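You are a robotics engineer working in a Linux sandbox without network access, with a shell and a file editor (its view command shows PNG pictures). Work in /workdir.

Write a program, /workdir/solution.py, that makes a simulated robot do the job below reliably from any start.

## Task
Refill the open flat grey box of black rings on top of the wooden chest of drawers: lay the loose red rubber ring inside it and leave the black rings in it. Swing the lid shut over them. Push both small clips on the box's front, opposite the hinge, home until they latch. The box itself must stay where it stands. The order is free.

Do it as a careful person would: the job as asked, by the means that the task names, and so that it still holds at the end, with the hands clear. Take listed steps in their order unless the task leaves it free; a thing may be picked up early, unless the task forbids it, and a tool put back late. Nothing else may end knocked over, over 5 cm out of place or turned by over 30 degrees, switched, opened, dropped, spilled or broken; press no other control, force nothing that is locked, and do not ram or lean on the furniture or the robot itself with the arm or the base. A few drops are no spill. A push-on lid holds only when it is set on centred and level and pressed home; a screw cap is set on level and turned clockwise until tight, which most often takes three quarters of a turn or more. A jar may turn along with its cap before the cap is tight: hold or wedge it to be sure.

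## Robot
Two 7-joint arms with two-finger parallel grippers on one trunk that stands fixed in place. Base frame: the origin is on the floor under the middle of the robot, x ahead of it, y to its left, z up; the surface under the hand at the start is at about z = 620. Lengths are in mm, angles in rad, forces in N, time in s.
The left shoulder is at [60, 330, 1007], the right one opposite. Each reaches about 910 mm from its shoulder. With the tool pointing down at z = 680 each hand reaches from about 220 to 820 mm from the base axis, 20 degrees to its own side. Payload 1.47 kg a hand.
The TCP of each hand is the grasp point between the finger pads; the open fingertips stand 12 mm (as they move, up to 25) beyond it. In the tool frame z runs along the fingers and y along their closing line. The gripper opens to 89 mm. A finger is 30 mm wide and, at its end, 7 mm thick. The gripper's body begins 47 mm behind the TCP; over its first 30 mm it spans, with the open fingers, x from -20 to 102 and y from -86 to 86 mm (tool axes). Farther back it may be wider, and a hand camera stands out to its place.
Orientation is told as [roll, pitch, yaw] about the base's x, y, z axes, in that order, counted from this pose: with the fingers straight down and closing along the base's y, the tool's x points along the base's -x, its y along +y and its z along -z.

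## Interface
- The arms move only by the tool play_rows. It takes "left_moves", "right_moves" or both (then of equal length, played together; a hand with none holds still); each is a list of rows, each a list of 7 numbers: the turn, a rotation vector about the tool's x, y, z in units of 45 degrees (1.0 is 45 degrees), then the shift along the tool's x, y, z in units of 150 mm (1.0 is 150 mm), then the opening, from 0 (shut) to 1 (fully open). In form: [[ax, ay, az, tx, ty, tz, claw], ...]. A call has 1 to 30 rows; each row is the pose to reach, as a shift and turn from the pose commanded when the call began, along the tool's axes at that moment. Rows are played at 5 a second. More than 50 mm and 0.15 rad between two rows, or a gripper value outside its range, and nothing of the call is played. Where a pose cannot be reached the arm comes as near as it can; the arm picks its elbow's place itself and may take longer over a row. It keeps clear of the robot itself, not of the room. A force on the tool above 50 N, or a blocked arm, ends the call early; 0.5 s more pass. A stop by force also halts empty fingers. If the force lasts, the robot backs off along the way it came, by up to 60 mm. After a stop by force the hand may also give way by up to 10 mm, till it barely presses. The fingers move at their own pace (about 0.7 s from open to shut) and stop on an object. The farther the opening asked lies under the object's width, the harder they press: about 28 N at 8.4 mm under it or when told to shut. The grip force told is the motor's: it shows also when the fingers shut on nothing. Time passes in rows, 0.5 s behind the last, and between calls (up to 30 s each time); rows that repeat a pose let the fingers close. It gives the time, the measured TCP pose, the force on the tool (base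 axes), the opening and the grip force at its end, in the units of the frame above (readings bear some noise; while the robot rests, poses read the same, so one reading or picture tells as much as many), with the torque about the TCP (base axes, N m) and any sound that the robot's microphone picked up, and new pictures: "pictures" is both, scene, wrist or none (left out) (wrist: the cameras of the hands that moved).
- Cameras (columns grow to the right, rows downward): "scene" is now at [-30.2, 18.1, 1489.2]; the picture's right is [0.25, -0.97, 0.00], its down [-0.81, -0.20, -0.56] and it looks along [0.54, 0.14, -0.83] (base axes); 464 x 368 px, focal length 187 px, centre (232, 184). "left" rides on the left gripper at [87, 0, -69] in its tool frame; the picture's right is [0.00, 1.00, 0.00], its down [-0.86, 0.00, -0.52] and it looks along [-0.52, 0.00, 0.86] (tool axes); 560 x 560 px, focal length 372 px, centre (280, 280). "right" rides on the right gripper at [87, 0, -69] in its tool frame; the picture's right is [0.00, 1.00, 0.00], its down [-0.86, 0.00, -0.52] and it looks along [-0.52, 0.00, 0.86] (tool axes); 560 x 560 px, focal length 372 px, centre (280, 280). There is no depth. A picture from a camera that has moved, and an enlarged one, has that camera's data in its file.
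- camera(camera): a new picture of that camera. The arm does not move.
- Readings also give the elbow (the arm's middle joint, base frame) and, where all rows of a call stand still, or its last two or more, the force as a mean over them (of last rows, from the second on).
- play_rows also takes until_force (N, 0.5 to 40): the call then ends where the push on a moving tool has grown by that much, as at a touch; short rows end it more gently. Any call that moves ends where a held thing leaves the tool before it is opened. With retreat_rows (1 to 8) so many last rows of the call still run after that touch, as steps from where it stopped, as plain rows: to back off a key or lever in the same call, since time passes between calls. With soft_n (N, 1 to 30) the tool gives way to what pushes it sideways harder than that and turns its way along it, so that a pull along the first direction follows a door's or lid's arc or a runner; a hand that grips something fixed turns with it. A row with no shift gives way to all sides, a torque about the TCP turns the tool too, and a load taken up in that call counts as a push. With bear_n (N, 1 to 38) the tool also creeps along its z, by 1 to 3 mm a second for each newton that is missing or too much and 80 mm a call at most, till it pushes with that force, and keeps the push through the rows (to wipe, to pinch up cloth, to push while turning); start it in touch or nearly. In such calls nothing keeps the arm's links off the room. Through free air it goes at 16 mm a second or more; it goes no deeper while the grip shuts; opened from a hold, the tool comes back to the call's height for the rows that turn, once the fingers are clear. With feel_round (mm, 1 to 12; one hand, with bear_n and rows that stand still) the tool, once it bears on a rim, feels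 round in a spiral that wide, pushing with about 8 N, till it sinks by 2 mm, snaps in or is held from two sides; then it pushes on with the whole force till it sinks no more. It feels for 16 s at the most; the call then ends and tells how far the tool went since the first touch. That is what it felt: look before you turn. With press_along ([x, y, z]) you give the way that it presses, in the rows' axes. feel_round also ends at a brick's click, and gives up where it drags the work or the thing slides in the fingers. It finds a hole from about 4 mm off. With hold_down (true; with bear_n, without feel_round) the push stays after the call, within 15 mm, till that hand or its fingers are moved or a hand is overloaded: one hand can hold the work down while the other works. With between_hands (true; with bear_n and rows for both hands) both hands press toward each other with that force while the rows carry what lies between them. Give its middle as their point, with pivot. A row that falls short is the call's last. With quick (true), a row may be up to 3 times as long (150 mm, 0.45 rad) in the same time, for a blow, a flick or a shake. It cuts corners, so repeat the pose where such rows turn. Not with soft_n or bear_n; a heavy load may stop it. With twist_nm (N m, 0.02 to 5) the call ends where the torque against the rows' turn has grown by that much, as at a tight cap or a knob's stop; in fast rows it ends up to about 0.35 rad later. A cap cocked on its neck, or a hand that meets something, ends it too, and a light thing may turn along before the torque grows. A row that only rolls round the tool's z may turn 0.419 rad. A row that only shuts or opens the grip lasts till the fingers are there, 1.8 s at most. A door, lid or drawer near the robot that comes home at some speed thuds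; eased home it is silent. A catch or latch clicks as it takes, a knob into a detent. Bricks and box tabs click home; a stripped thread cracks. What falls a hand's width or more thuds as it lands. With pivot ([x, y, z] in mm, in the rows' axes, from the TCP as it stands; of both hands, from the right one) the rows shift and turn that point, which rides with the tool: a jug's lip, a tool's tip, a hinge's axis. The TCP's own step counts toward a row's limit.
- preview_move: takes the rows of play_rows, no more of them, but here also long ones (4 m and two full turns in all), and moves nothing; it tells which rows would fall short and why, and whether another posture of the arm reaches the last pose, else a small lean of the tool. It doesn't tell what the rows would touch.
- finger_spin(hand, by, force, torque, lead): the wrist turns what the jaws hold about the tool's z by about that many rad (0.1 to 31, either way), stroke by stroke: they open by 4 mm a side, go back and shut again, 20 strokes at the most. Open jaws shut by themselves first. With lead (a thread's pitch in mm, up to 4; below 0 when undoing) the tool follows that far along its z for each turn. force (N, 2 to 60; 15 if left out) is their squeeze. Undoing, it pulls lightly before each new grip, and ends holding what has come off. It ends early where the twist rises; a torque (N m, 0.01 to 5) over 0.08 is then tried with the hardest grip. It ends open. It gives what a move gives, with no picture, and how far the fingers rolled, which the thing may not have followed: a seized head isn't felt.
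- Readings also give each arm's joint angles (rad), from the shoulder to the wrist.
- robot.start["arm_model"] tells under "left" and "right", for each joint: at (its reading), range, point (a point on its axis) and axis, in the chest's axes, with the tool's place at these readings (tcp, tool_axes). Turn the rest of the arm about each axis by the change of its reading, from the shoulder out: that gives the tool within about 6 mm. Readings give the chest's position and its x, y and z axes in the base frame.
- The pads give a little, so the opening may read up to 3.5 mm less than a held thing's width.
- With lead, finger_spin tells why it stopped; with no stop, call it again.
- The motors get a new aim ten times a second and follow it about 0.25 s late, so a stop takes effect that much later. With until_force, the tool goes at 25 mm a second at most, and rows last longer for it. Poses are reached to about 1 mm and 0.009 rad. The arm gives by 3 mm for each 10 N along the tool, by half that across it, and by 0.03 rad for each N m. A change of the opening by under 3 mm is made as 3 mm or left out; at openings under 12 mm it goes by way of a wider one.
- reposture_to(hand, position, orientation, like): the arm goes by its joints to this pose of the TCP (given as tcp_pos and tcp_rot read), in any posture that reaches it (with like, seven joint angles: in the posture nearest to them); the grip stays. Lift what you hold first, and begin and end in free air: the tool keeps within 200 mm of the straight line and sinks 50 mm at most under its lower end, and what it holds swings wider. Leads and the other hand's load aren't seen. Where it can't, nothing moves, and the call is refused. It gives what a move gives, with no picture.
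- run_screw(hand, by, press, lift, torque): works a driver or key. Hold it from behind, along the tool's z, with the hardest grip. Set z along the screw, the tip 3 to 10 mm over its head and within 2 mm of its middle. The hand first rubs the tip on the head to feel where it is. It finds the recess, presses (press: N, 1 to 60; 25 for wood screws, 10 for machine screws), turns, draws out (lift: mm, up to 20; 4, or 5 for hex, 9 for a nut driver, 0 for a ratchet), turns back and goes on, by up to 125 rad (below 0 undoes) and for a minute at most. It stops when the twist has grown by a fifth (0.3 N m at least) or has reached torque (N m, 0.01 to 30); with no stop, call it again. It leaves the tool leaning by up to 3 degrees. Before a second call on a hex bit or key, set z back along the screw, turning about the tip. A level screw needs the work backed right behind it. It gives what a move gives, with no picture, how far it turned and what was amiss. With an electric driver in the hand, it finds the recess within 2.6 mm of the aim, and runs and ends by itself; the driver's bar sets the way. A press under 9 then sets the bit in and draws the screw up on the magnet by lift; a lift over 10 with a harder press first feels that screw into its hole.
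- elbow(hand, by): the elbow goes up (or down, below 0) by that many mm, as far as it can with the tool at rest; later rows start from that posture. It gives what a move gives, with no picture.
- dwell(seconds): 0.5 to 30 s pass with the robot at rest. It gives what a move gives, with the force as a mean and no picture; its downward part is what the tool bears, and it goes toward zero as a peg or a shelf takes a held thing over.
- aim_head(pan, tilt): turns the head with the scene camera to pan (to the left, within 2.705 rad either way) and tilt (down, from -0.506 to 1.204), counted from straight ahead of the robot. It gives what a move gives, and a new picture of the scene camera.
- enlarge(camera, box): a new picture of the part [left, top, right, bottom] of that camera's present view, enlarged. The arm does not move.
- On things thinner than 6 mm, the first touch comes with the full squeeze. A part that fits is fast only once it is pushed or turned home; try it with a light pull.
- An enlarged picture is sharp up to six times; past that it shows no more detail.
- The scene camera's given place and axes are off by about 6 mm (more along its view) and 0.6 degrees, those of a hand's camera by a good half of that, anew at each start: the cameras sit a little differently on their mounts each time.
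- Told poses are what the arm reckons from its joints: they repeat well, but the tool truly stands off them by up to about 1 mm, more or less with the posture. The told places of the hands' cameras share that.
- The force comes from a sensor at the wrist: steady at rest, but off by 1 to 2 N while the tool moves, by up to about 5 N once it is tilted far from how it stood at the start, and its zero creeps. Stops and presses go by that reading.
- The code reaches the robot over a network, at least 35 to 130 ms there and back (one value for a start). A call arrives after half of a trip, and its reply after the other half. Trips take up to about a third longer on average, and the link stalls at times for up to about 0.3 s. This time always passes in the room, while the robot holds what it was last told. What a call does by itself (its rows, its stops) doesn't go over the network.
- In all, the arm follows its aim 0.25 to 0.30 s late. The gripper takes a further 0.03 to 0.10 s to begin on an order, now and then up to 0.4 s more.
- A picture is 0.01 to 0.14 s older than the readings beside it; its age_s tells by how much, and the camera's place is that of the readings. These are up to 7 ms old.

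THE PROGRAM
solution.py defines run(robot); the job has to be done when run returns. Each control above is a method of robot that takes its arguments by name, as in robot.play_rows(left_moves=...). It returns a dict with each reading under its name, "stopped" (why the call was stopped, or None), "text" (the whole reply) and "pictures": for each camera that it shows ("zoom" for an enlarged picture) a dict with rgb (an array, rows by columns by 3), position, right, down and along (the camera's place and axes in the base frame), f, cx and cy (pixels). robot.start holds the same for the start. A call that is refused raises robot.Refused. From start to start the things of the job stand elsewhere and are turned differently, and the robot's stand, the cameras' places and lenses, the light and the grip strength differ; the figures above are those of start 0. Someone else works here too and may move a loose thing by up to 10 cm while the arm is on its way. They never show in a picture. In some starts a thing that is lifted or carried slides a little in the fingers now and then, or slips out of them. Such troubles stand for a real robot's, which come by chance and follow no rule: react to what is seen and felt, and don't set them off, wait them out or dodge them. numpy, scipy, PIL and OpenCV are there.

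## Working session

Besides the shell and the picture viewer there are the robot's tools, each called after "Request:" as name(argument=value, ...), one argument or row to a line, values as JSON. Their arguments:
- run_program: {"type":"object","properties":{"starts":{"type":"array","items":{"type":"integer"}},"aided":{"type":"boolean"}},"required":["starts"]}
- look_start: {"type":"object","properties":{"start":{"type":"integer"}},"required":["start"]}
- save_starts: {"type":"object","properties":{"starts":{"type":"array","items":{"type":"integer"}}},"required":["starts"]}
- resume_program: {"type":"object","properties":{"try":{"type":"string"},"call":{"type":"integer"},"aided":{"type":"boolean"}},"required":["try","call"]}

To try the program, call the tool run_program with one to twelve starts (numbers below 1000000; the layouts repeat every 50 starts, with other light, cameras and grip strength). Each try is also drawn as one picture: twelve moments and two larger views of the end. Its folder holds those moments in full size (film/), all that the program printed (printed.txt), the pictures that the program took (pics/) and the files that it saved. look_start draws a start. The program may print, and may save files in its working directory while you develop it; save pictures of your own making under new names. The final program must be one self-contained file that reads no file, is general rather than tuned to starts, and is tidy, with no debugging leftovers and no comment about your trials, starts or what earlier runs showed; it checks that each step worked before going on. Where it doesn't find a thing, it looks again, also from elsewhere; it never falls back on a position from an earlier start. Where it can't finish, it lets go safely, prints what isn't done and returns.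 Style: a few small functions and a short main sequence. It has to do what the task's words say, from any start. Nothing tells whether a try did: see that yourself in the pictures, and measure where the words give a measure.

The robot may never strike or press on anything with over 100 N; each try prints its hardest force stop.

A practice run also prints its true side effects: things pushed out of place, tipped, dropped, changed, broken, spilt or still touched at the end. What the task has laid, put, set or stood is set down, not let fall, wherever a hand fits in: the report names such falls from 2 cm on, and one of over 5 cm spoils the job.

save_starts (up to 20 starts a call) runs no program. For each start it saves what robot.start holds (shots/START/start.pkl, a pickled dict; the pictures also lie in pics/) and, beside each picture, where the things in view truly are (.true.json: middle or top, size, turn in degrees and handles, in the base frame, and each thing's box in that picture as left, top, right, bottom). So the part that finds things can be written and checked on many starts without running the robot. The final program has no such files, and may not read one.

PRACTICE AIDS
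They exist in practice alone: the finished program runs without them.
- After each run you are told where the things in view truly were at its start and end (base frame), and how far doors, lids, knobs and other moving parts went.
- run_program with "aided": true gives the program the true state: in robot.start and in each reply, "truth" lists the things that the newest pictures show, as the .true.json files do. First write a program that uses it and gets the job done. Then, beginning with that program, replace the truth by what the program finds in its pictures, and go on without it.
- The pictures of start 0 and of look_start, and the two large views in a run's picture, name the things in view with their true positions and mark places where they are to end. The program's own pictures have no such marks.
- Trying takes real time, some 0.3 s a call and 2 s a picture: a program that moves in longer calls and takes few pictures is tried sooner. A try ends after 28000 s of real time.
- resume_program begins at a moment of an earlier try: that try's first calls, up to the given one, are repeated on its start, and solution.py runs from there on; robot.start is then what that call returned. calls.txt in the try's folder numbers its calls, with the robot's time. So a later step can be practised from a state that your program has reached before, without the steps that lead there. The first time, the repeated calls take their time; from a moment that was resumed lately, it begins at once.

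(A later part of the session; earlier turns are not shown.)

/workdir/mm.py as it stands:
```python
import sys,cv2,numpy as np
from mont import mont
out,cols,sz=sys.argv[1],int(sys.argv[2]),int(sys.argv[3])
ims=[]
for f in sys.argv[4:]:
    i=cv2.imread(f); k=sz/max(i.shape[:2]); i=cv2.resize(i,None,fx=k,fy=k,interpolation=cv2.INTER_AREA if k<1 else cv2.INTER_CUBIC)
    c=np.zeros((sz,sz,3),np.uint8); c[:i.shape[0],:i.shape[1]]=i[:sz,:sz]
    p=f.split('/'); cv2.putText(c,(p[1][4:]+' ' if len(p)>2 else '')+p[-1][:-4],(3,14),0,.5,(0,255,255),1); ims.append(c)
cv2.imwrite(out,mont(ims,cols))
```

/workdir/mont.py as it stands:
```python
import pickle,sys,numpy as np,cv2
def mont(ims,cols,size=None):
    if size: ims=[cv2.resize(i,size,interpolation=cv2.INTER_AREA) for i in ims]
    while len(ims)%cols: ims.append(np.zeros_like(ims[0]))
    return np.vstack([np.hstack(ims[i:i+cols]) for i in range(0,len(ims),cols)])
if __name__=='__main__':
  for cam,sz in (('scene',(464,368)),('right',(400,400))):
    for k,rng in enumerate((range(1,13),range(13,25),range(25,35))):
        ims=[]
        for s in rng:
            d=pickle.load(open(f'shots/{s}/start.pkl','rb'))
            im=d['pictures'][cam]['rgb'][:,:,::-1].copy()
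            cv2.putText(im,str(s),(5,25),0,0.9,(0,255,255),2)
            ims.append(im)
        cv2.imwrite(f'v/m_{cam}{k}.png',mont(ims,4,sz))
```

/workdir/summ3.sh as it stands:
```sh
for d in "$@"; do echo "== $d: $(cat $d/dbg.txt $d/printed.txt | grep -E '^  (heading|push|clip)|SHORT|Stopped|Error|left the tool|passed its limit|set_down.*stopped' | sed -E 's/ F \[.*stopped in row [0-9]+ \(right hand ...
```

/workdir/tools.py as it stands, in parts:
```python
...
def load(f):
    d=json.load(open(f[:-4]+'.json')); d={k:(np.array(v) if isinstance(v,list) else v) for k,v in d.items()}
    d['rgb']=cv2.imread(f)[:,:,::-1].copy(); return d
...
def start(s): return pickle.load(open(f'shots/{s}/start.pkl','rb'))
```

Request:
run_program(
  starts=[2,52,57,60,83,82,78,77],
  aided=false,
)

```text
start 2: the program ran to its end; ended at 186 s after 82 calls; force stops 0; side effects: none; picture: runs/040_start2/film.png
truly, at the start (base frame, mm): silicone seal middle [278.0, -317.0, 623.0], turned 92.0 degrees; seal box middle [666.0, -25.0, 640.0], turned -125.0 degrees; seal box lid middle [850.0, -153.0, 807.0], turned to 106.4 degrees (shut 0.0, open 110.0); seal box left clip middle [558.0, 123.0, 664.0], turned to 30.0 degrees (shut 0.0, open 80.0); seal box right clip middle [490.0, 25.0, 664.0], turned to 30.0 degrees (shut 0.0, open 80.0); cap middle [379.0, -270.0, 749.0], turned 140.0 degrees
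truly, at the end (base frame, mm): seal box middle [666.0, -24.0, 640.0], turned -125.0 degrees; seal box lid middle [666.0, -24.0, 681.0], turned to -0.0 degrees (shut 0.0, open 110.0); seal box left clip middle [569.0, 117.0, 668.0], turned to 0.0 degrees (shut 0.0, open 80.0); seal box right clip middle [500.0, 18.0, 668.0], turned to 0.0 degrees (shut 0.0, open 80.0); cap middle [319.0, -400.0, 749.0], turned 90.0 degrees; cap middle [379.0, -270.0, 749.0], turned 140.0 degrees; sample bottle middle [319.0, -400.0, 688.0], turned 90.0 degrees; reagent bottle middle [379.0, -270.0, 688.0], turned 140.0 degrees; ear defenders middle [379.0, 300.0, 661.0], turned 160.0 degrees
truly, parts that move: seal box lid turns from 0 (shut) to 110 (open) degrees: 106.4 at the start, -0 to 106.4 on the way, -0 at the end; seal box left clip turns from 0 (shut) to 80 (open) degrees: 30 at the start, -0 to 30.1 on the way, 0 at the end; seal box right clip turns from 0 (shut) to 80 (open) degrees: 30 at the start, 0 to 30.1 on the way, 0 at the end; top sheet stock chest drawer slides from 0 (shut) to 613 (open) mm: 0 at the start, 0 to 0 on the way, 0 at the end; second sheet stock chest drawer slides from 0 (shut) to 613 (open) mm: 0 at the start, 0 to 0 on the way, 0 at the end; third sheet stock chest drawer slides from 0 (shut) to 613 (open) mm: 0 at the start, 0 to 0 on the way, 0 at the end; counting scale pan slides from -3 (shut) to 14 (open) mm: 0 at the start, 0 to 0 on the way, 0 at the end

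start 52: the program ran to its end; ended at 186 s after 85 calls; force stops 0; side effects: none; picture: runs/040_start52/film.png
truly, at the start (base frame, mm): silicone seal middle [278.0, -317.0, 623.0], turned 92.0 degrees; seal box middle [666.0, -25.0, 640.0], turned -125.0 degrees; seal box lid middle [850.0, -153.0, 807.0], turned to 106.4 degrees (shut 0.0, open 110.0); seal box left clip middle [558.0, 123.0, 664.0], turned to 30.0 degrees (shut 0.0, open 80.0); seal box right clip middle [490.0, 25.0, 664.0], turned to 30.0 degrees (shut 0.0, open 80.0); cap middle [379.0, -270.0, 749.0], turned 140.0 degrees
truly, at the end (base frame, mm): seal box middle [667.0, -24.0, 640.0], turned -125.0 degrees; seal box lid middle [667.0, -24.0, 681.0], turned to -0.0 degrees (shut 0.0, open 110.0); seal box left clip middle [570.0, 117.0, 668.0], turned to 0.0 degrees (shut 0.0, open 80.0); seal box right clip middle [501.0, 19.0, 668.0], turned to 0.0 degrees (shut 0.0, open 80.0); cap middle [319.0, -400.0, 749.0], turned 90.0 degrees; cap middle [379.0, -270.0, 749.0], turned 140.0 degrees; sample bottle middle [319.0, -400.0, 688.0], turned 90.0 degrees; ear defenders middle [379.0, 300.0, 661.0], turned 160.0 degrees; reagent bottle middle [379.0, -270.0, 688.0], turned 140.0 degrees
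truly, parts that move: seal box lid turns from 0 (shut) to 110 (open) degrees: 106.4 at the start, -0 to 106.4 on the way, -0 at the end; seal box left clip turns from 0 (shut) to 80 (open) degrees: 30 at the start, -0 to 30.1 on the way, 0 at the end; seal box right clip turns from 0 (shut) to 80 (open) degrees: 30 at the start, -0 to 30.1 on the way, 0 at the end; top sheet stock chest drawer slides from 0 (shut) to 613 (open) mm: 0 at the start, 0 to 0 on the way, 0 at the end; second sheet stock chest drawer slides from 0 (shut) to 613 (open) mm: 0 at the start, 0 to 0 on the way, 0 at the end; third sheet stock chest drawer slides from 0 (shut) to 613 (open) mm: 0 at the start, 0 to 0 on the way, 0 at the end

start 57: the program ran to its end; ended at 185 s after 85 calls; force stops 0; side effects: none; picture: runs/040_start57/film.png
truly, at the start (base frame, mm): silicone seal middle [286.0, 22.0, 623.0], turned -102.0 degrees; seal box middle [610.0, 0.0, 640.0], turned -120.0 degrees; seal box lid middle [812.0, -116.0, 803.0], turned to 110.0 degrees (shut 0.0, open 110.0); seal box left clip middle [490.0, 139.0, 664.0], turned to 30.0 degrees (shut 0.0, open 80.0); seal box right clip middle [430.0, 35.0, 664.0], turned to 30.0 degrees (shut 0.0, open 80.0)
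truly, at the end (base frame, mm): silicone seal middle [597.0, -24.0, 626.0], turned -104.0 degrees; seal box middle [611.0, 2.0, 640.0], turned -120.0 degrees; seal box lid middle [611.0, 2.0, 681.0], turned to -0.0 degrees (shut 0.0, open 110.0); seal box left clip middle [503.0, 134.0, 668.0], turned to 0.0 degrees (shut 0.0, open 80.0); seal box right clip middle [442.0, 31.0, 668.0], turned to 0.0 degrees (shut 0.0, open 80.0); cap middle [350.0, -400.0, 749.0], turned 90.0 degrees; cap middle [410.0, -270.0, 749.0], turned 140.0 degrees; sample bottle middle [350.0, -400.0, 688.0], turned 90.0 degrees; reagent bottle middle [410.0, -270.0, 688.0], turned 140.0 degrees; ear defenders middle [410.0, 300.0, 661.0], turned 160.0 degrees
truly, parts that move: seal box lid turns from 0 (shut) to 110 (open) degrees: 110 at the start, -0 to 110 on the way, -0 at the end; seal box left clip turns from 0 (shut) to 80 (open) degrees: 30 at the start, 0 to 30.1 on the way, 0 at the end; seal box right clip turns from 0 (shut) to 80 (open) degrees: 30 at the start, -0 to 30.1 on the way, 0 at the end; top sheet stock chest drawer slides from 0 (shut) to 613 (open) mm: 0 at the start, 0 to 0 on the way, 0 at the end; second sheet stock chest drawer slides from 0 (shut) to 613 (open) mm: 0 at the start, 0 to 0 on the way, 0 at the end; third sheet stock chest drawer slides from 0 (shut) to 613 (open) mm: 0 at the start, 0 to 0 on the way, 0 at the end; counting scale pan slides from -3 (shut) to 14 (open) mm: 0 at the start, 0 to 0 on the way, 0 at the end; battery charger switch turns from 0 (shut) to 90 (open) degrees: 0 at the start, 0 to 0 on the way, 0 at the end

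start 60: the program ran to its end; ended at 187 s after 85 calls; force stops 0; side effects: none; picture: runs/040_start60/film.png
truly, at the start (base frame, mm): silicone seal middle [314.0, -374.0, 623.0], turned 147.0 degrees; seal box middle [647.0, -64.0, 640.0], turned -121.0 degrees; seal box lid middle [847.0, -183.0, 803.0], turned to 110.0 degrees (shut 0.0, open 110.0); seal box left clip middle [528.0, 76.0, 664.0], turned to 30.0 degrees (shut 0.0, open 80.0); seal box right clip middle [467.0, -27.0, 664.0], turned to 30.0 degrees (shut 0.0, open 80.0); cap middle [450.0, -331.0, 749.0], turned 140.0 degrees
truly, at the end (base frame, mm): seal box middle [647.0, -63.0, 640.0], turned -121.0 degrees; seal box lid middle [647.0, -63.0, 681.0], turned to -0.0 degrees (shut 0.0, open 110.0); seal box left clip middle [540.0, 71.0, 668.0], turned to 0.0 degrees (shut 0.0, open 80.0); seal box right clip middle [479.0, -32.0, 668.0], turned to 0.0 degrees (shut 0.0, open 80.0); cap middle [390.0, -461.0, 749.0], turned 90.0 degrees; cap middle [450.0, -331.0, 749.0], turned 140.0 degrees; sample bottle middle [390.0, -461.0, 688.0], turned 90.0 degrees; reagent bottle middle [450.0, -331.0, 688.0], turned 140.0 degrees
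truly, parts that move: seal box lid turns from 0 (shut) to 110 (open) degrees: 110 at the start, -0 to 110 on the way, -0 at the end; seal box left clip turns from 0 (shut) to 80 (open) degrees: 30 at the start, -0 to 30.1 on the way, 0 at the end; seal box right clip turns from 0 (shut) to 80 (open) degrees: 30 at the start, -0 to 30.1 on the way, 0 at the end; top sheet stock chest drawer slides from 0 (shut) to 613 (open) mm: 0 at the start, 0 to 0 on the way, 0 at the end; second sheet stock chest drawer slides from 0 (shut) to 613 (open) mm: 0 at the start, 0 to 0 on the way, 0 at the end; third sheet stock chest drawer slides from 0 (shut) to 613 (open) mm: 0 at the start, 0 to 0 on the way, 0 at the end; counting scale pan slides from -3 (shut) to 14 (open) mm: 0 at the start, 0 to 0 on the way, 0 at the end; battery charger switch turns from 0 (shut) to 90 (open) degrees: 0 at the start, 0 to 0 on the way, 0 at the end

start 83: the program ran to its end; ended at 180 s after 82 calls; force stops 0; side effects: none; picture: runs/040_start83/film.png
truly, at the start (base frame, mm): silicone seal middle [314.0, -381.0, 623.0], turned -3.0 degrees; seal box middle [647.0, -49.0, 640.0], turned -121.0 degrees; seal box lid middle [847.0, -168.0, 803.0], turned to 110.0 degrees (shut 0.0, open 110.0); seal box left clip middle [528.0, 91.0, 664.0], turned to 30.0 degrees (shut 0.0, open 80.0); seal box right clip middle [467.0, -12.0, 664.0], turned to 30.0 degrees (shut 0.0, open 80.0); cap middle [450.0, -316.0, 749.0], turned 140.0 degrees; cap middle [390.0, -446.0, 749.0], turned 90.0 degrees; reagent bottle middle [450.0, -316.0, 688.0], turned 140.0 degrees
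truly, at the end (base frame, mm): seal box middle [647.0, -48.0, 640.0], turned -121.0 degrees; seal box lid middle [647.0, -48.0, 681.0], turned to -0.0 degrees (shut 0.0, open 110.0); seal box left clip middle [540.0, 86.0, 668.0], turned to 0.0 degrees (shut 0.0, open 80.0); seal box right clip middle [479.0, -17.0, 668.0], turned to 0.0 degrees (shut 0.0, open 80.0); cap middle [390.0, -446.0, 749.0], turned 90.0 degrees; cap middle [450.0, -316.0, 749.0], turned 140.0 degrees; sample bottle middle [390.0, -446.0, 688.0], turned 90.0 degrees; reagent bottle middle [450.0, -316.0, 688.0], turned 140.0 degrees
truly, parts that move: seal box lid turns from 0 (shut) to 110 (open) degrees: 110 at the start, -0 to 110 on the way, -0 at the end; seal box left clip turns from 0 (shut) to 80 (open) degrees: 30 at the start, 0 to 30.1 on the way, 0 at the end; seal box right clip turns from 0 (shut) to 80 (open) degrees: 30 at the start, -0 to 30.1 on the way, 0 at the end; top sheet stock chest drawer slides from 0 (shut) to 613 (open) mm: 0 at the start, 0 to 0 on the way, 0 at the end; second sheet stock chest drawer slides from 0 (shut) to 613 (open) mm: 0 at the start, 0 to 0 on the way, 0 at the end; third sheet stock chest drawer slides from 0 (shut) to 613 (open) mm: 0 at the start, 0 to 0 on the way, 0 at the end; counting scale pan slides from -3 (shut) to 14 (open) mm: 0 at the start, 0 to 0 on the way, 0 at the end; battery charger switch turns from 0 (shut) to 90 (open) degrees: 0 at the start, 0 to 0 on the way, 0 at the end

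start 82: the program ran to its end; ended at 140 s after 97 calls; force stops 0; side effects: none; picture: runs/040_start82/film.png
truly, at the start (base frame, mm): silicone seal middle [290.0, 116.0, 623.0], turned 166.0 degrees; seal box middle [600.0, 50.0, 640.0], turned -120.0 degrees; seal box lid middle [802.0, -66.0, 803.0], turned to 110.0 degrees (shut 0.0, open 110.0); seal box left clip middle [480.0, 189.0, 664.0], turned to 30.0 degrees (shut 0.0, open 80.0); seal box right clip middle [420.0, 85.0, 664.0], turned to 30.0 degrees (shut 0.0, open 80.0)
truly, at the end (base frame, mm): silicone seal middle [290.0, 116.0, 623.0], turned 166.0 degrees; seal box middle [600.0, 50.0, 640.0], turned -120.0 degrees; seal box lid middle [802.0, -66.0, 803.0], turned to 110.0 degrees (shut 0.0, open 110.0); seal box left clip middle [480.0, 189.0, 664.0], turned to 30.0 degrees (shut 0.0, open 80.0); seal box right clip middle [420.0, 85.0, 664.0], turned to 30.0 degrees (shut 0.0, open 80.0); cap middle [340.0, -350.0, 749.0], turned 90.0 degrees; cap middle [400.0, -220.0, 749.0], turned 140.0 degrees; sample bottle middle [340.0, -350.0, 688.0], turned 90.0 degrees
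truly, parts that move: seal box lid turns from 0 (shut) to 110 (open) degrees: 110 at the start, 110 to 110 on the way, 110 at the end; seal box left clip turns from 0 (shut) to 80 (open) degrees: 30 at the start, 30 to 30 on the way, 30 at the end; seal box right clip turns from 0 (shut) to 80 (open) degrees: 30 at the start, 30 to 30 on the way, 30 at the end; top sheet stock chest drawer slides from 0 (shut) to 613 (open) mm: 0 at the start, 0 to 0 on the way, 0 at the end
Stopped: the ring can't be taken or doesn't stay in the fingers. Not done: lay the ring in the box, shut the lid, latch the right clip, latch the left clip.

start 78: the program ran to its end; ended at 184 s after 82 calls; force stops 0; side effects: none; picture: runs/040_start78/film.png
truly, at the start (base frame, mm): silicone seal middle [357.0, -364.0, 623.0], turned -78.0 degrees; seal box middle [647.0, -95.0, 640.0], turned -121.0 degrees; seal box lid middle [847.0, -214.0, 803.0], turned to 110.0 degrees (shut 0.0, open 110.0); seal box left clip middle [528.0, 45.0, 664.0], turned to 30.0 degrees (shut 0.0, open 80.0); seal box right clip middle [467.0, -58.0, 664.0], turned to 30.0 degrees (shut 0.0, open 80.0); cap middle [450.0, -362.0, 749.0], turned 140.0 degrees
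truly, at the end (base frame, mm): seal box middle [647.0, -94.0, 640.0], turned -121.0 degrees; seal box lid middle [647.0, -94.0, 681.0], turned to -0.0 degrees (shut 0.0, open 110.0); seal box left clip middle [540.0, 40.0, 668.0], turned to 0.0 degrees (shut 0.0, open 80.0); seal box right clip middle [478.0, -63.0, 668.0], turned to 0.0 degrees (shut 0.0, open 80.0); cap middle [390.0, -492.0, 749.0], turned 90.0 degrees; cap middle [450.0, -362.0, 749.0], turned 140.0 degrees; sample bottle middle [390.0, -492.0, 688.0], turned 90.0 degrees; reagent bottle middle [450.0, -362.0, 688.0], turned 140.0 degrees
truly, parts that move: seal box lid turns from 0 (shut) to 110 (open) degrees: 110 at the start, -0 to 110 on the way, -0 at the end; seal box left clip turns from 0 (shut) to 80 (open) degrees: 30 at the start, -0 to 30.1 on the way, 0 at the end; seal box right clip turns from 0 (shut) to 80 (open) degrees: 30 at the start, -0 to 30.1 on the way, 0 at the end; top sheet stock chest drawer slides from 0 (shut) to 613 (open) mm: 0 at the start, 0 to 0 on the way, 0 at the end; second sheet stock chest drawer slides from 0 (shut) to 613 (open) mm: 0 at the start, 0 to 0 on the way, 0 at the end; third sheet stock chest drawer slides from 0 (shut) to 613 (open) mm: 0 at the start, 0 to 0 on the way, 0 at the end; battery charger switch turns from 0 (shut) to 90 (open) degrees: 0 at the start, 0 to 0 on the way, 0 at the end; counting scale switch turns from 0 (shut) to 90 (open) degrees: -0 at the start, -0 to -0 on the way, -0 at the end

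start 77: the program ran to its end; ended at 191 s after 84 calls; force stops 0; side effects: none; picture: runs/040_start77/film.png
truly, at the start (base frame, mm): silicone seal middle [320.0, -15.0, 623.0], turned -173.0 degrees; seal box middle [556.0, -50.0, 640.0], turned -120.0 degrees; seal box lid middle [758.0, -166.0, 803.0], turned to 110.0 degrees (shut 0.0, open 110.0); seal box left clip middle [436.0, 89.0, 664.0], turned to 30.0 degrees (shut 0.0, open 80.0); seal box right clip middle [376.0, -15.0, 664.0], turned to 30.0 degrees (shut 0.0, open 80.0)
truly, at the end (base frame, mm): silicone seal middle [540.0, -78.0, 626.0], turned -178.0 degrees; seal box middle [555.0, -49.0, 640.0], turned -120.0 degrees; seal box lid middle [555.0, -49.0, 681.0], turned to -0.0 degrees (shut 0.0, open 110.0); seal box left clip middle [447.0, 84.0, 668.0], turned to 0.0 degrees (shut 0.0, open 80.0); seal box right clip middle [387.0, -20.0, 668.0], turned to 0.0 degrees (shut 0.0, open 80.0); cap middle [356.0, -320.0, 749.0], turned 140.0 degrees; cap middle [296.0, -450.0, 749.0], turned 90.0 degrees; reagent bottle middle [356.0, -320.0, 688.0], turned 140.0 degrees; sample bottle middle [296.0, -450.0, 688.0], turned 90.0 degrees
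truly, parts that move: seal box lid turns from 0 (shut) to 110 (open) degrees: 110 at the start, -0 to 110 on the way, -0 at the end; seal box left clip turns from 0 (shut) to 80 (open) degrees: 30 at the start, 0 to 30.1 on the way, 0 at the end; seal box right clip turns from 0 (shut) to 80 (open) degrees: 30 at the start, -0 to 30.1 on the way, 0 at the end; top sheet stock chest drawer slides from 0 (shut) to 613 (open) mm: 0 at the start, 0 to 0 on the way, 0 at the end; second sheet stock chest drawer slides from 0 (shut) to 613 (open) mm: 0 at the start, 0 to 0 on the way, 0 at the end; third sheet stock chest drawer slides from 0 (shut) to 613 (open) mm: 0 at the start, 0 to 0 on the way, 0 at the end; counting scale pan slides from -3 (shut) to 14 (open) mm: 0 at the start, 0 to 0 on the way, 0 at the end
```

```bash
cd /workdir && bash summ3.sh runs/040_start{2,52,57,60,83,78,77}; sed -n 3,40p runs/040_start82/dbg.txt | cut -c1-190; ls runs/040_start82/pics/*right.png | head -12 | xargs -n1 basename | tr '\n' ' '
```

```text
== runs/040_start2:  heading 151 low True 7.8 7.8| 54.7 r shift<set_down<carry tip [650.4 -53.7 4.8] touch | push True -9.4 -177.1 | clip -60.0 -0.86| push True -13.0 -176.7 | clip 60.0 -1.0|
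== runs/040_start52:  heading 151 low True 6.1 6.1| 55.2 r shift<set_down<carry tip [648.5 -54.2 5.3] touch | push True -19.3 -178.7 | clip -60.0 -0.88| push True -12.0 -178.0 | clip 60.0 -1.0|
== runs/040_start57:  heading 63 low True 35.0 33.1| 53.5 r shift<set_down<carry tip [596.8 -26.4 3.9] touch | push True -15.0 -175.3 | clip -60.0 -0.8| push True -16.2 -174.5 | clip 60.0 -1.0|
== runs/040_start60:  heading 132 low True 35.0 17.4| 52.8 r shift<set_down<carry tip [632. -90.6 4.3] touch | push True -21.7 -176.0 | clip -60.0 -0.95| push True -13.5 -174.9 | clip 60.0 -1.0|
== runs/040_start83:  heading 110 low True 27.4 25.3| 53.5 r shift<set_down<carry tip [633.3 -76.7 3.4] touch | push True -11.6 -175.9 | clip -60.0 -0.77| push True -11.2 -175.7 | clip 60.0 -1.0|
== runs/040_start78:  heading 146 low True 20.9 17.4| 51.1 r shift<set_down<carry tip [ 632.4 -120. 5.3] touch | push True -13.3 -175.2 | clip -60.0 -0.91| push True -14.7 -174.9 | clip 60.0 -1.0|
== runs/040_start77:  heading 182 low True -13.1 -13.1| 54.8 r shift<set_down<carry tip [539.8 -80.4 4.3] touch | push True -14.2 -178.0 | clip -60.0 -0.69| push True -11.2 -177.6 | clip 60.0 -1.0|
  ring [287.5 112. ] 1.0
  ring [293.5 116.5] 1.0
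  ring [293.5 121. ] 0.4
  ring [287.5 112. ] 1.0
  ring [293.5 116.5] 1.0
  ring [293.5 121. ] 0.4
   3.9 l play<travel<park<run                     tip [358.4 342.4 478. ] F [0.1 0.1 0. ] w 88.8/0.1 q [-2.5 -1.6  0.4  1.9  0.9  2.7  3.1] 
SHORT ["left hand out of reach, approached as far as the arm can: row 15 (row 15: the arm would meet the robot's body; short by 2.0 mm and 0.07 rad)"]
  spot [585.  60.] -30 0.82
   9.8 r play<travel<look_down<search             tip [551.6  35.7 309.3] F [-0.2  0.  -0.4] w 88.8/0.0 q [ 0.6  0.2  0.1  2.  -0.   0.5  0. ] 
  cam [-2.3  3.8 -0.2] 0.72
  spot [590.  55.] -30 0.77
  fit [601.   48.6] -29.77 0.154 dark 0.1
  ring [ 347.5 -269. ] 0.59
  red 0
  12.7 r play<travel<look_down<search             tip [353.5  64.  309.6] F [0.1 0.1 0.1] w 88.8/0.1 q [ 0.6 -0.1  0.2  2.3  0.4  0.7 -1. ] 
SHORT ['right hand out of reach, approached as far as the arm can: row 10 (row 10: the arm would meet the other arm; short by 13.0 mm and 0.07 rad)']
  cam [-3.   3.3 -1.1] 0.59
  ring [290.5 115. ] 1.0
  red 0
  heading 149 low True 33.1 24.6
  14.6 r play<travel<pick_up<refill               tip [353.8  63.8 309.4] F [-0.2  0.  -0.2] w 70.0/0.0 q [ 0.6 -0.1  0.2  2.3  0.4  0.7 -1. ] 
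SHORT ['right hand out of reach, approached as far as the arm can: row 1 (row 1: the arm would meet the other arm; short by 7.0 mm and 0.087 rad)']
  15.4 r play<pick_up<refill<run                  tip [353.8  63.8 309.4] F [-0.1  0.2  0. ] w 70.0/0.1 q [ 0.6 -0.1  0.2  2.3  0.4  0.7 -1. ] 
SHORT ['right hand out of reach, approached as far as the arm can: row 1 (row 1: the arm would meet the other arm; short by 12.0 mm and 0.105 rad)']
  18.0 r play<travel<look_down<search             tip [567.9  25.4 309.8] F [ 0.4 -0.1 -0.2] w 88.8/0.0 q [ 0.5  0.2  0.1  2.  -0.   0.5  0. ] 
  cam [-2.2  3.9 -0.1] 0.76
  spot [590.  55.] -30 0.78
  fit [601.4  48.6] -29.78 0.157 dark 0.098
  ring [ 346. -263.] 0.57
  red 0
  21.5 r play<travel<look_down<search             tip [358.8  23.2 309.5] F [-0.2 -0.1  0.1] w 88.8/0.0 q [ 0.5 -0.2  0.2  2.4  0.6  0.8 -1.4] 
  cam [-3.   2.6 -0.8] 0.79
  ring [289. 115.] 1.0
  red 0
  22.6 r play<travel<look_down<search             tip [337.2  41.8 309.8] F [ 0.   0.1 -0.1] w 88.8/0.1 q [ 0.5 -0.2  0.2  2.4  0.6  0.8 -1.3] 
SHORT ['right hand out of reach, approached as far as the arm can: row 2 (row 2: the arm would meet the other arm; short by 11.0 mm and 0.017 rad)']
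  cam [-3.2  2.6 -1.1] 0.71
000_right.png 004_right.png 006_right.png 011_right.png 014_right.png 016_right.png 021_right.png 023_right.png 025_right.png 030_right.png 033_right.png 035_right.png 
```

```bash
cd /workdir && head -2 runs/040_start82/dbg.txt | cut -c1-200; for d in runs/0{18,32,35,40}_start*; do echo "$(basename $d) $(head -2 $d/dbg.txt | sed -E 's/.*tip (\[[^]]*\]).* q (\[[^]]*\]).*/\1 \2/' | tr '\n' ' ')"; done | sed -E 's/ +/ /g' | sort -t'[' -k3 | cut -c1-170; python3 mm.py /tmp/a.png 3 520 runs/040_start82/pics/000_scene.png runs/040_start82/film/*03* runs/040_start82/pics/004_right.png
```

```text
   0.0 l __init__<run<<module><_run_code          tip [356.3 295.6 501.4] F [0. 0. 0.] w 88.8/0.0 q [-0.9 -0.8  0.6  2.   0.4  1.8  2.8] 
   0.0 r __init__<run<<module><_run_code          tip [386.4 -66.3 556.8] F [0. 0. 0.] w 88.8/0.0 q [ 0.6 -0.1  0.1  1.5  0.   1.8 -2.5] 
018_start16 [384. 72. 488.] [ 0.7 -0.2 0. 1.8 0. 1.6 -2.5] [ 432. -235. 503.] [ 1.7 -0.7 -0.9 1.8 -0.5 1.8 -2.4] 
040_start60 [372.5 121.6 502.9] [ 0.8 -0.3 -0.2 1.8 -0.1 1.6 -2.5] [ 337.2 -198.2 478.7] [ 1.2 -0.7 -0.5 2.1 -0.3 1.7 -2.4] 
035_start33 [371.7 124. 501.5] [ 0.8 -0.3 -0.2 1.8 -0.1 1.6 -2.5] [ 353.4 -168.2 458.3] [ 1.2 -0.6 -0.5 2.1 -0.2 1.6 -2.4] 
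018_start13 [368. 133. 511.] [ 0.8 -0.3 -0.2 1.8 -0.1 1.6 -2.5] [ 357. -160. 560.] [ 1.1 -0.4 -0.4 1.7 -0.2 1.8 -2.4] 
018_start6 [375. 112. 471.] [ 0.8 -0.3 -0.2 1.9 -0. 1.5 -2.5] [ 353. -168. 521.] [ 1.2 -0.5 -0.5 1.9 -0.2 1.7 -2.4] 
035_start3 [373.5 117.8 480.5] [ 0.8 -0.3 -0.2 1.9 -0.1 1.6 -2.5] [ 365.2 -142.2 526.2] [ 1.1 -0.4 -0.4 1.8 -0.1 1.7 -2.4] 
035_start28 [369.9 128.6 479.5] [ 0.8 -0.4 -0.1 1.9 -0. 1.6 -2.5] [ 317.9 -228.2 559.2] [ 1.2 -0.7 -0.4 1.8 -0.3 1.9 -2.4] 
035_start25 [360.5 153.2 552.5] [ 0.8 -0.4 -0.2 1.7 -0.1 1.8 -2.5] [ 348.2 -178.8 521. ] [ 1.2 -0.5 -0.4 1.9 -0.2 1.7 -2.4] 
040_start83 [361.7 149.7 540.4] [ 0.8 -0.4 -0.2 1.8 -0.1 1.7 -2.5] [ 400.2 -232.7 462.8] [ 1.5 -0.7 -0.8 2. -0.5 1.7 -2.4] 
018_start8 [366. 139. 490.] [ 0.8 -0.4 -0.2 1.9 -0.1 1.6 -2.5] [ 356. -164. 510.] [ 1.2 -0.5 -0.5 1.9 -0.2 1.7 -2.4] 
035_start79 [368.7 132.4 460.5] [ 0.8 -0.4 -0.2 2. -0.1 1.5 -2.5] [ 323. -222. 558.2] [ 1.2 -0.6 -0.4 1.8 -0.3 1.9 -2.4] 
040_start78 [370.4 126.3 470.9] [ 0.8 -0.4 -0.2 2. -0.1 1.5 -2.5] [ 350.4 -173.8 492.5] [ 1.1 -0.5 -0.4 2. -0.2 1.6 -2.4] 
032_start34 [372.8 120.5 509.3] [ 0.9 -0.3 -0.2 1.8 -0.1 1.6 -2.5] [ 348.7 -177.1 476.4] [ 1.1 -0.6 -0.4 2.1 -0.2 1.6 -2.4] 
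032_start19 [379.7 96.4 460.2] [ 0.9 -0.3 -0.2 1.9 -0.1 1.5 -2.5] [ 321. -224.4 500.4] [ 1.1 -0.7 -0.4 2.1 -0.3 1.7 -2.4] 
032_start29 [371.8 124.2 499.5] [ 0.9 -0.3 -0.2 1.9 -0.1 1.6 -2.5] [ 352. -171.4 472.1] [ 1.2 -0.6 -0.5 2.1 -0.2 1.6 -2.4] 
018_start18 [356. 165. 563.] [ 0.9 -0.4 -0.3 1.7 -0.1 1.8 -2.5] [ 366. -140. 472.] [ 1.1 -0.4 -0.4 2. -0.2 1.5 -2.4] 
035_start27 [355.3 163.3 536.2] [ 0.9 -0.4 -0.3 1.8 -0.1 1.7 -2.5] [ 368.7 -128.9 542.4] [ 1. -0.3 -0.3 1.7 -0.1 1.7 -2.5] 
040_start57 [344.1 186.8 516.9] [ 0.9 -0.5 -0.3 1.9 -0.1 1.7 -2.5] [ 378.3 -101.8 549.5] [ 0.8 -0.2 -0.2 1.6 -0. 1.7 -2.5] 
018_start9 [350. 177. 471.] [ 0.9 -0.5 -0.3 2.1 -0.2 1.6 -2.5] [ 364. -147. 535.] [ 1.1 -0.4 -0.4 1.8 -0.2 1.7 -2.4] 
032_start15 [378.6 99.8 487.9] [ 1. -0.3 -0.3 1.8 -0.1 1.6 -2.4] [ 355.9 -163.1 494.5] [ 1.1 -0.5 -0.4 2. -0.2 1.6 -2.4] 
035_start10 [371.8 123.7 487.6] [ 1. -0.3 -0.3 1.9 -0.1 1.6 -2.5] [ 339.3 -194.7 528.5] [ 1.2 -0.6 -0.5 1.9 -0.3 1.8 -2.4] 
032_start7 [332.7 206.6 539.8] [ 1. -0.6 -0.3 1.9 -0.2 1.8 -2.5] [ 364.3 -143.6 484. ] [ 1.1 -0.4 -0.4 2. -0.2 1.6 -2.4] 
035_start50 [284.5 269.6 563.8] [ 1. -0.8 -0.3 1.9 -0.3 2. -2.5] [319.9 -14.7 558.1] [ 0.8 -0.1 0.1 1.5 0. 1.8 -2.3] 
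018_start4 [356. 162. 565.] [ 1.1 -0.4 -0.4 1.7 -0.1 1.8 -2.5] [ 339. -195. 495.] [ 1.1 -0.6 -0.4 2. -0.2 1.7 -2.4] 
040_start52 [356.8 162.1 532.8] [ 1.1 -0.4 -0.4 1.8 -0.2 1.7 -2.4] [ 364.9 -143. 511.7] [ 1. -0.4 -0.3 1.9 -0.1 1.7 -2.5] 
035_start2 [357.6 159.5 519.5] [ 1.1 -0.4 -0.4 1.9 -0.2 1.7 -2.4] [ 348.9 -177.6 535.3] [ 1.2 -0.5 -0.4 1.8 -0.2 1.8 -2.4] 
040_start2 [357.6 159.5 519.5] [ 1.1 -0.4 -0.4 1.9 -0.2 1.7 -2.4] [ 348.9 -177.6 535.3] [ 1.2 -0.5 -0.4 1.8 -0.2 1.8 -2.4] 
032_start24 [363.9 144.3 499.9] [ 1.2 -0.4 -0.5 1.9 -0.2 1.6 -2.4] [ 357. -161.4 531.1] [ 1.2 -0.5 -0.5 1.8 -0.2 1.7 -2.4] 
032_start31 [364.5 143.6 504.1] [ 1.2 -0.4 -0.5 1.9 -0.2 1.6 -2.4] [ 358.4 -157.5 516.9] [ 1.2 -0.5 -0.5 1.9 -0.2 1.7 -2.4] 
032_start30 [363.8 146.3 506.1] [ 1.2 -0.4 -0.5 1.9 -0.2 1.7 -2.4] [ 373.2 -119.9 566.2] [ 0.9 -0.2 -0.2 1.6 -0.1 1.8 -2.5] 
035_start20 [365.4 141.5 457.3] [ 1.2 -0.5 -0.5 2. -0.2 1.5 -2.4] [ 359.8 -155.1 463.1] [ 1. -0.5 -0.4 2.1 -0.2 1.5 -2.4] 
035_start11 [330. 210.9 540.9] [ 1.2 -0.6 -0.4 1.9 -0.3 1.8 -2.4] [ 366.8 -137.6 521. ] [ 1. -0.4 -0.4 1.8 -0.1 1.7 -2.4] 
018_start1 [332. 207. 545.] [ 1.2 -0.6 -0.4 1.9 -0.3 1.8 -2.4] [386. -64. 561.] [ 0.6 -0.1 0.1 1.4 0. 1.8 -2.5] 
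035_start23 [342.7 188.6 512.8] [ 1.2 -0.6 -0.5 1.9 -0.3 1.7 -2.4] [ 372.1 -122.2 473.7] [ 1. -0.4 -0.3 1.9 -0.1 1.5 -2.4] 
018_start5 [406. 275. 470.] [ 1.2 -0.6 -0.7 2. -0.4 1.6 -2.6] [379. -98. 467.] [ 0.9 -0.3 -0.2 1.9 -0.1 1.5 -2.5] 
032_start21 [363.7 286.2 499.3] [ 1.2 -0.8 -0.6 2. -0.4 1.8 -2.5] [ 378.1 -101.5 540. ] [ 0.8 -0.2 -0.1 1.6 -0. 1.7 -2.5] 
032_start32 [358.6 292.5 511.4] [ 1.2 -0.8 -0.6 2. -0.4 1.8 -2.5] [384. -78.2 477.4] [ 0.7 -0.2 -0. 1.8 -0. 1.5 -2.5] 
032_start26 [358.4 156.1 494.1] [ 1.3 -0.5 -0.6 1.9 -0.3 1.6 -2.3] [ 369.2 -131. 538.8] [ 1. -0.3 -0.4 1.7 -0.1 1.7 -2.5] 
040_start77 [355.9 163.7 473.6] [ 1.3 -0.6 -0.6 2. -0.3 1.6 -2.3] [ 357.4 -161.6 564.9] [ 1.1 -0.4 -0.4 1.7 -0.2 1.8 -2.4] 
032_start22 [389.8 249.5 486. ] [ 1.3 -0.6 -0.7 2. -0.4 1.7 -2.5] [ 377. -107.4 475.2] [ 0.9 -0.3 -0.3 1.9 -0.1 1.5 -2.5] 
018_start12 [321. 224. 559.] [ 1.3 -0.7 -0.5 1.8 -0.3 1.9 -2.4] [319. -33. 524.] [ 0.8 -0.2 0.1 1.7 0. 1.7 -2.3] 
018_start17 [367. 282. 554.] [ 1.3 -0.7 -0.6 1.8 -0.4 1.9 -2.5] [386. -67. 514.] [ 0.6 -0.2 0.1 1.7 0. 1.6 -2.5] 
018_start14 [401. 230. 533.] [ 1.5 -0.6 -0.8 1.8 -0.4 1.8 -2.4] [ 369. -131. 543.] [ 1. -0.3 -0.3 1.7 -0.1 1.7 -2.5] 
040_start82 [356.3 295.6 501.4] [-0.9 -0.8 0.6 2. 0.4 1.8 2.8] [386.4 -66.3 556.8] [ 0.6 -0.1 0.1 1.5 0. 1.8 -2.5] 
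```

View /tmp/a.png

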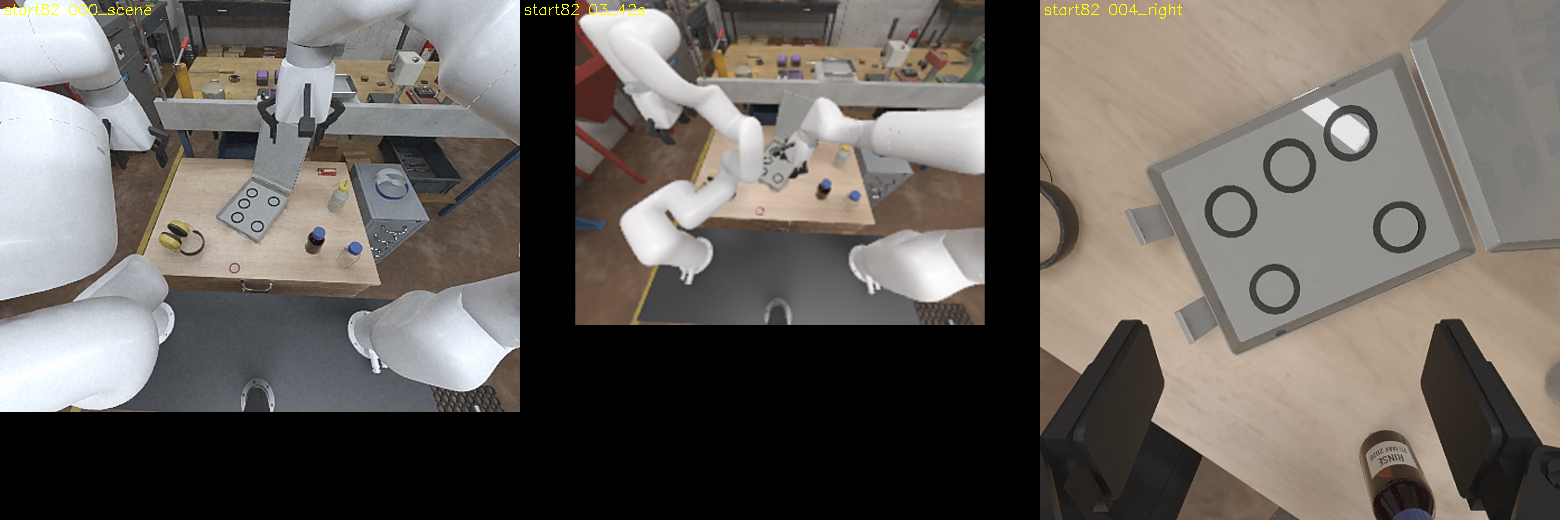

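Request:
save_starts(
  starts=[132,182,232,282,71,121,171,221,67,117,167,217,55,105,155,100,150,200,72,122],
)

```text
shots/132: start.pkl, pics/000_scene.true.json, pics/000_right.true.json, pics/000_left.true.json
shots/182: start.pkl, pics/000_scene.true.json, pics/000_right.true.json, pics/000_left.true.json
shots/232: start.pkl, pics/000_scene.true.json, pics/000_right.true.json, pics/000_left.true.json
shots/282: start.pkl, pics/000_scene.true.json, pics/000_right.true.json, pics/000_left.true.json
shots/71: start.pkl, pics/000_scene.true.json, pics/000_right.true.json, pics/000_left.true.json
shots/121: start.pkl, pics/000_scene.true.json, pics/000_right.true.json, pics/000_left.true.json
shots/171: start.pkl, pics/000_scene.true.json, pics/000_right.true.json, pics/000_left.true.json
shots/221: start.pkl, pics/000_scene.true.json, pics/000_right.true.json, pics/000_left.true.json
shots/67: start.pkl, pics/000_scene.true.json, pics/000_right.true.json, pics/000_left.true.json
shots/117: start.pkl, pics/000_scene.true.json, pics/000_right.true.json, pics/000_left.true.json
shots/167: start.pkl, pics/000_scene.true.json, pics/000_right.true.json, pics/000_left.true.json
shots/217: start.pkl, pics/000_scene.true.json, pics/000_right.true.json, pics/000_left.true.json
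shots/55: start.pkl, pics/000_scene.true.json, pics/000_right.true.json, pics/000_left.true.json
shots/105: start.pkl, pics/000_scene.true.json, pics/000_right.true.json, pics/000_left.true.json
shots/155: start.pkl, pics/000_scene.true.json, pics/000_right.true.json, pics/000_left.true.json
shots/100: start.pkl, pics/000_scene.true.json, pics/000_right.true.json, pics/000_left.true.json
shots/150: start.pkl, pics/000_scene.true.json, pics/000_right.true.json, pics/000_left.true.json
shots/200: start.pkl, pics/000_scene.true.json, pics/000_right.true.json, pics/000_left.true.json
shots/72: start.pkl, pics/000_scene.true.json, pics/000_right.true.json, pics/000_left.true.json
shots/122: start.pkl, pics/000_scene.true.json, pics/000_right.true.json, pics/000_left.true.json
```

```bash
cd /workdir && python3 - <<'E'
import pickle,glob,numpy as np
for f in sorted(glob.glob('shots/*/start.pkl'),key=lambda f:int(f.split('/')[1])):
    s=pickle.load(open(f,'rb'))
    l,r=np.array(s['left_joint angles']),np.array(s['right_joint angles'])
    if l[6]>-2 or r[6]>-2 or l[0]<0.4 or r[0]<0.4 or abs(np.array(s['left_tcp_rot']+s['right_tcp_rot'])).max()>0.05: print(f,l.round(1),r.round(1),s['left_tcp_pos'],s['left_tcp_rot'],s['right_tcp_rot'])
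print(len(glob.glob('shots/*/start.pkl')))
print([j['range'] for j in s['arm_model']['left']['joints']] if 'joints' in s['arm_model']['left'] else s['arm_model']['left'].keys())
E
```

```text
shots/100/start.pkl [ 0.6 -0.6 -0.3  2.1 -0.2  1.6 -2.8] [-0.1  0.   0.6  1.6 -0.   1.5 -2.6] [366.1, 282.8, 1107.6] [0.0, 0.0, 0.0] [0.0, 0.0, 0.0]
shots/150/start.pkl [-1.  -0.6  0.6  2.   0.3  1.6  2.7] [ 0.7  0.   0.1  1.5 -0.   1.6 -2.3] [392.7, 392.3, 1132.7] [-0.002, 0.0, 0.003] [0.0, 0.0, 0.0]
shots/200/start.pkl [-0.8 -0.6  0.4  2.   0.2  1.8  2.7] [ 0.6 -0.2  0.2  1.7  0.   1.7 -2.3] [338.3, 375.3, 1172.8] [0.0, 0.0, 0.0] [-0.002, 0.0, 0.002]
shots/221/start.pkl [ 1.2 -0.7 -0.4  2.1 -0.3  1.8 -2.4] [ 0.2  0.2  0.4  1.4 -0.1  1.6 -2.6] [316.8, 231.1, 1149.4] [-0.002, 0.0, 0.002] [0.0, 0.0, 0.0]
55
dict_keys(['at', 'range', 'point', 'axis', 'slides', 'tcp', 'tool_axes'])
```

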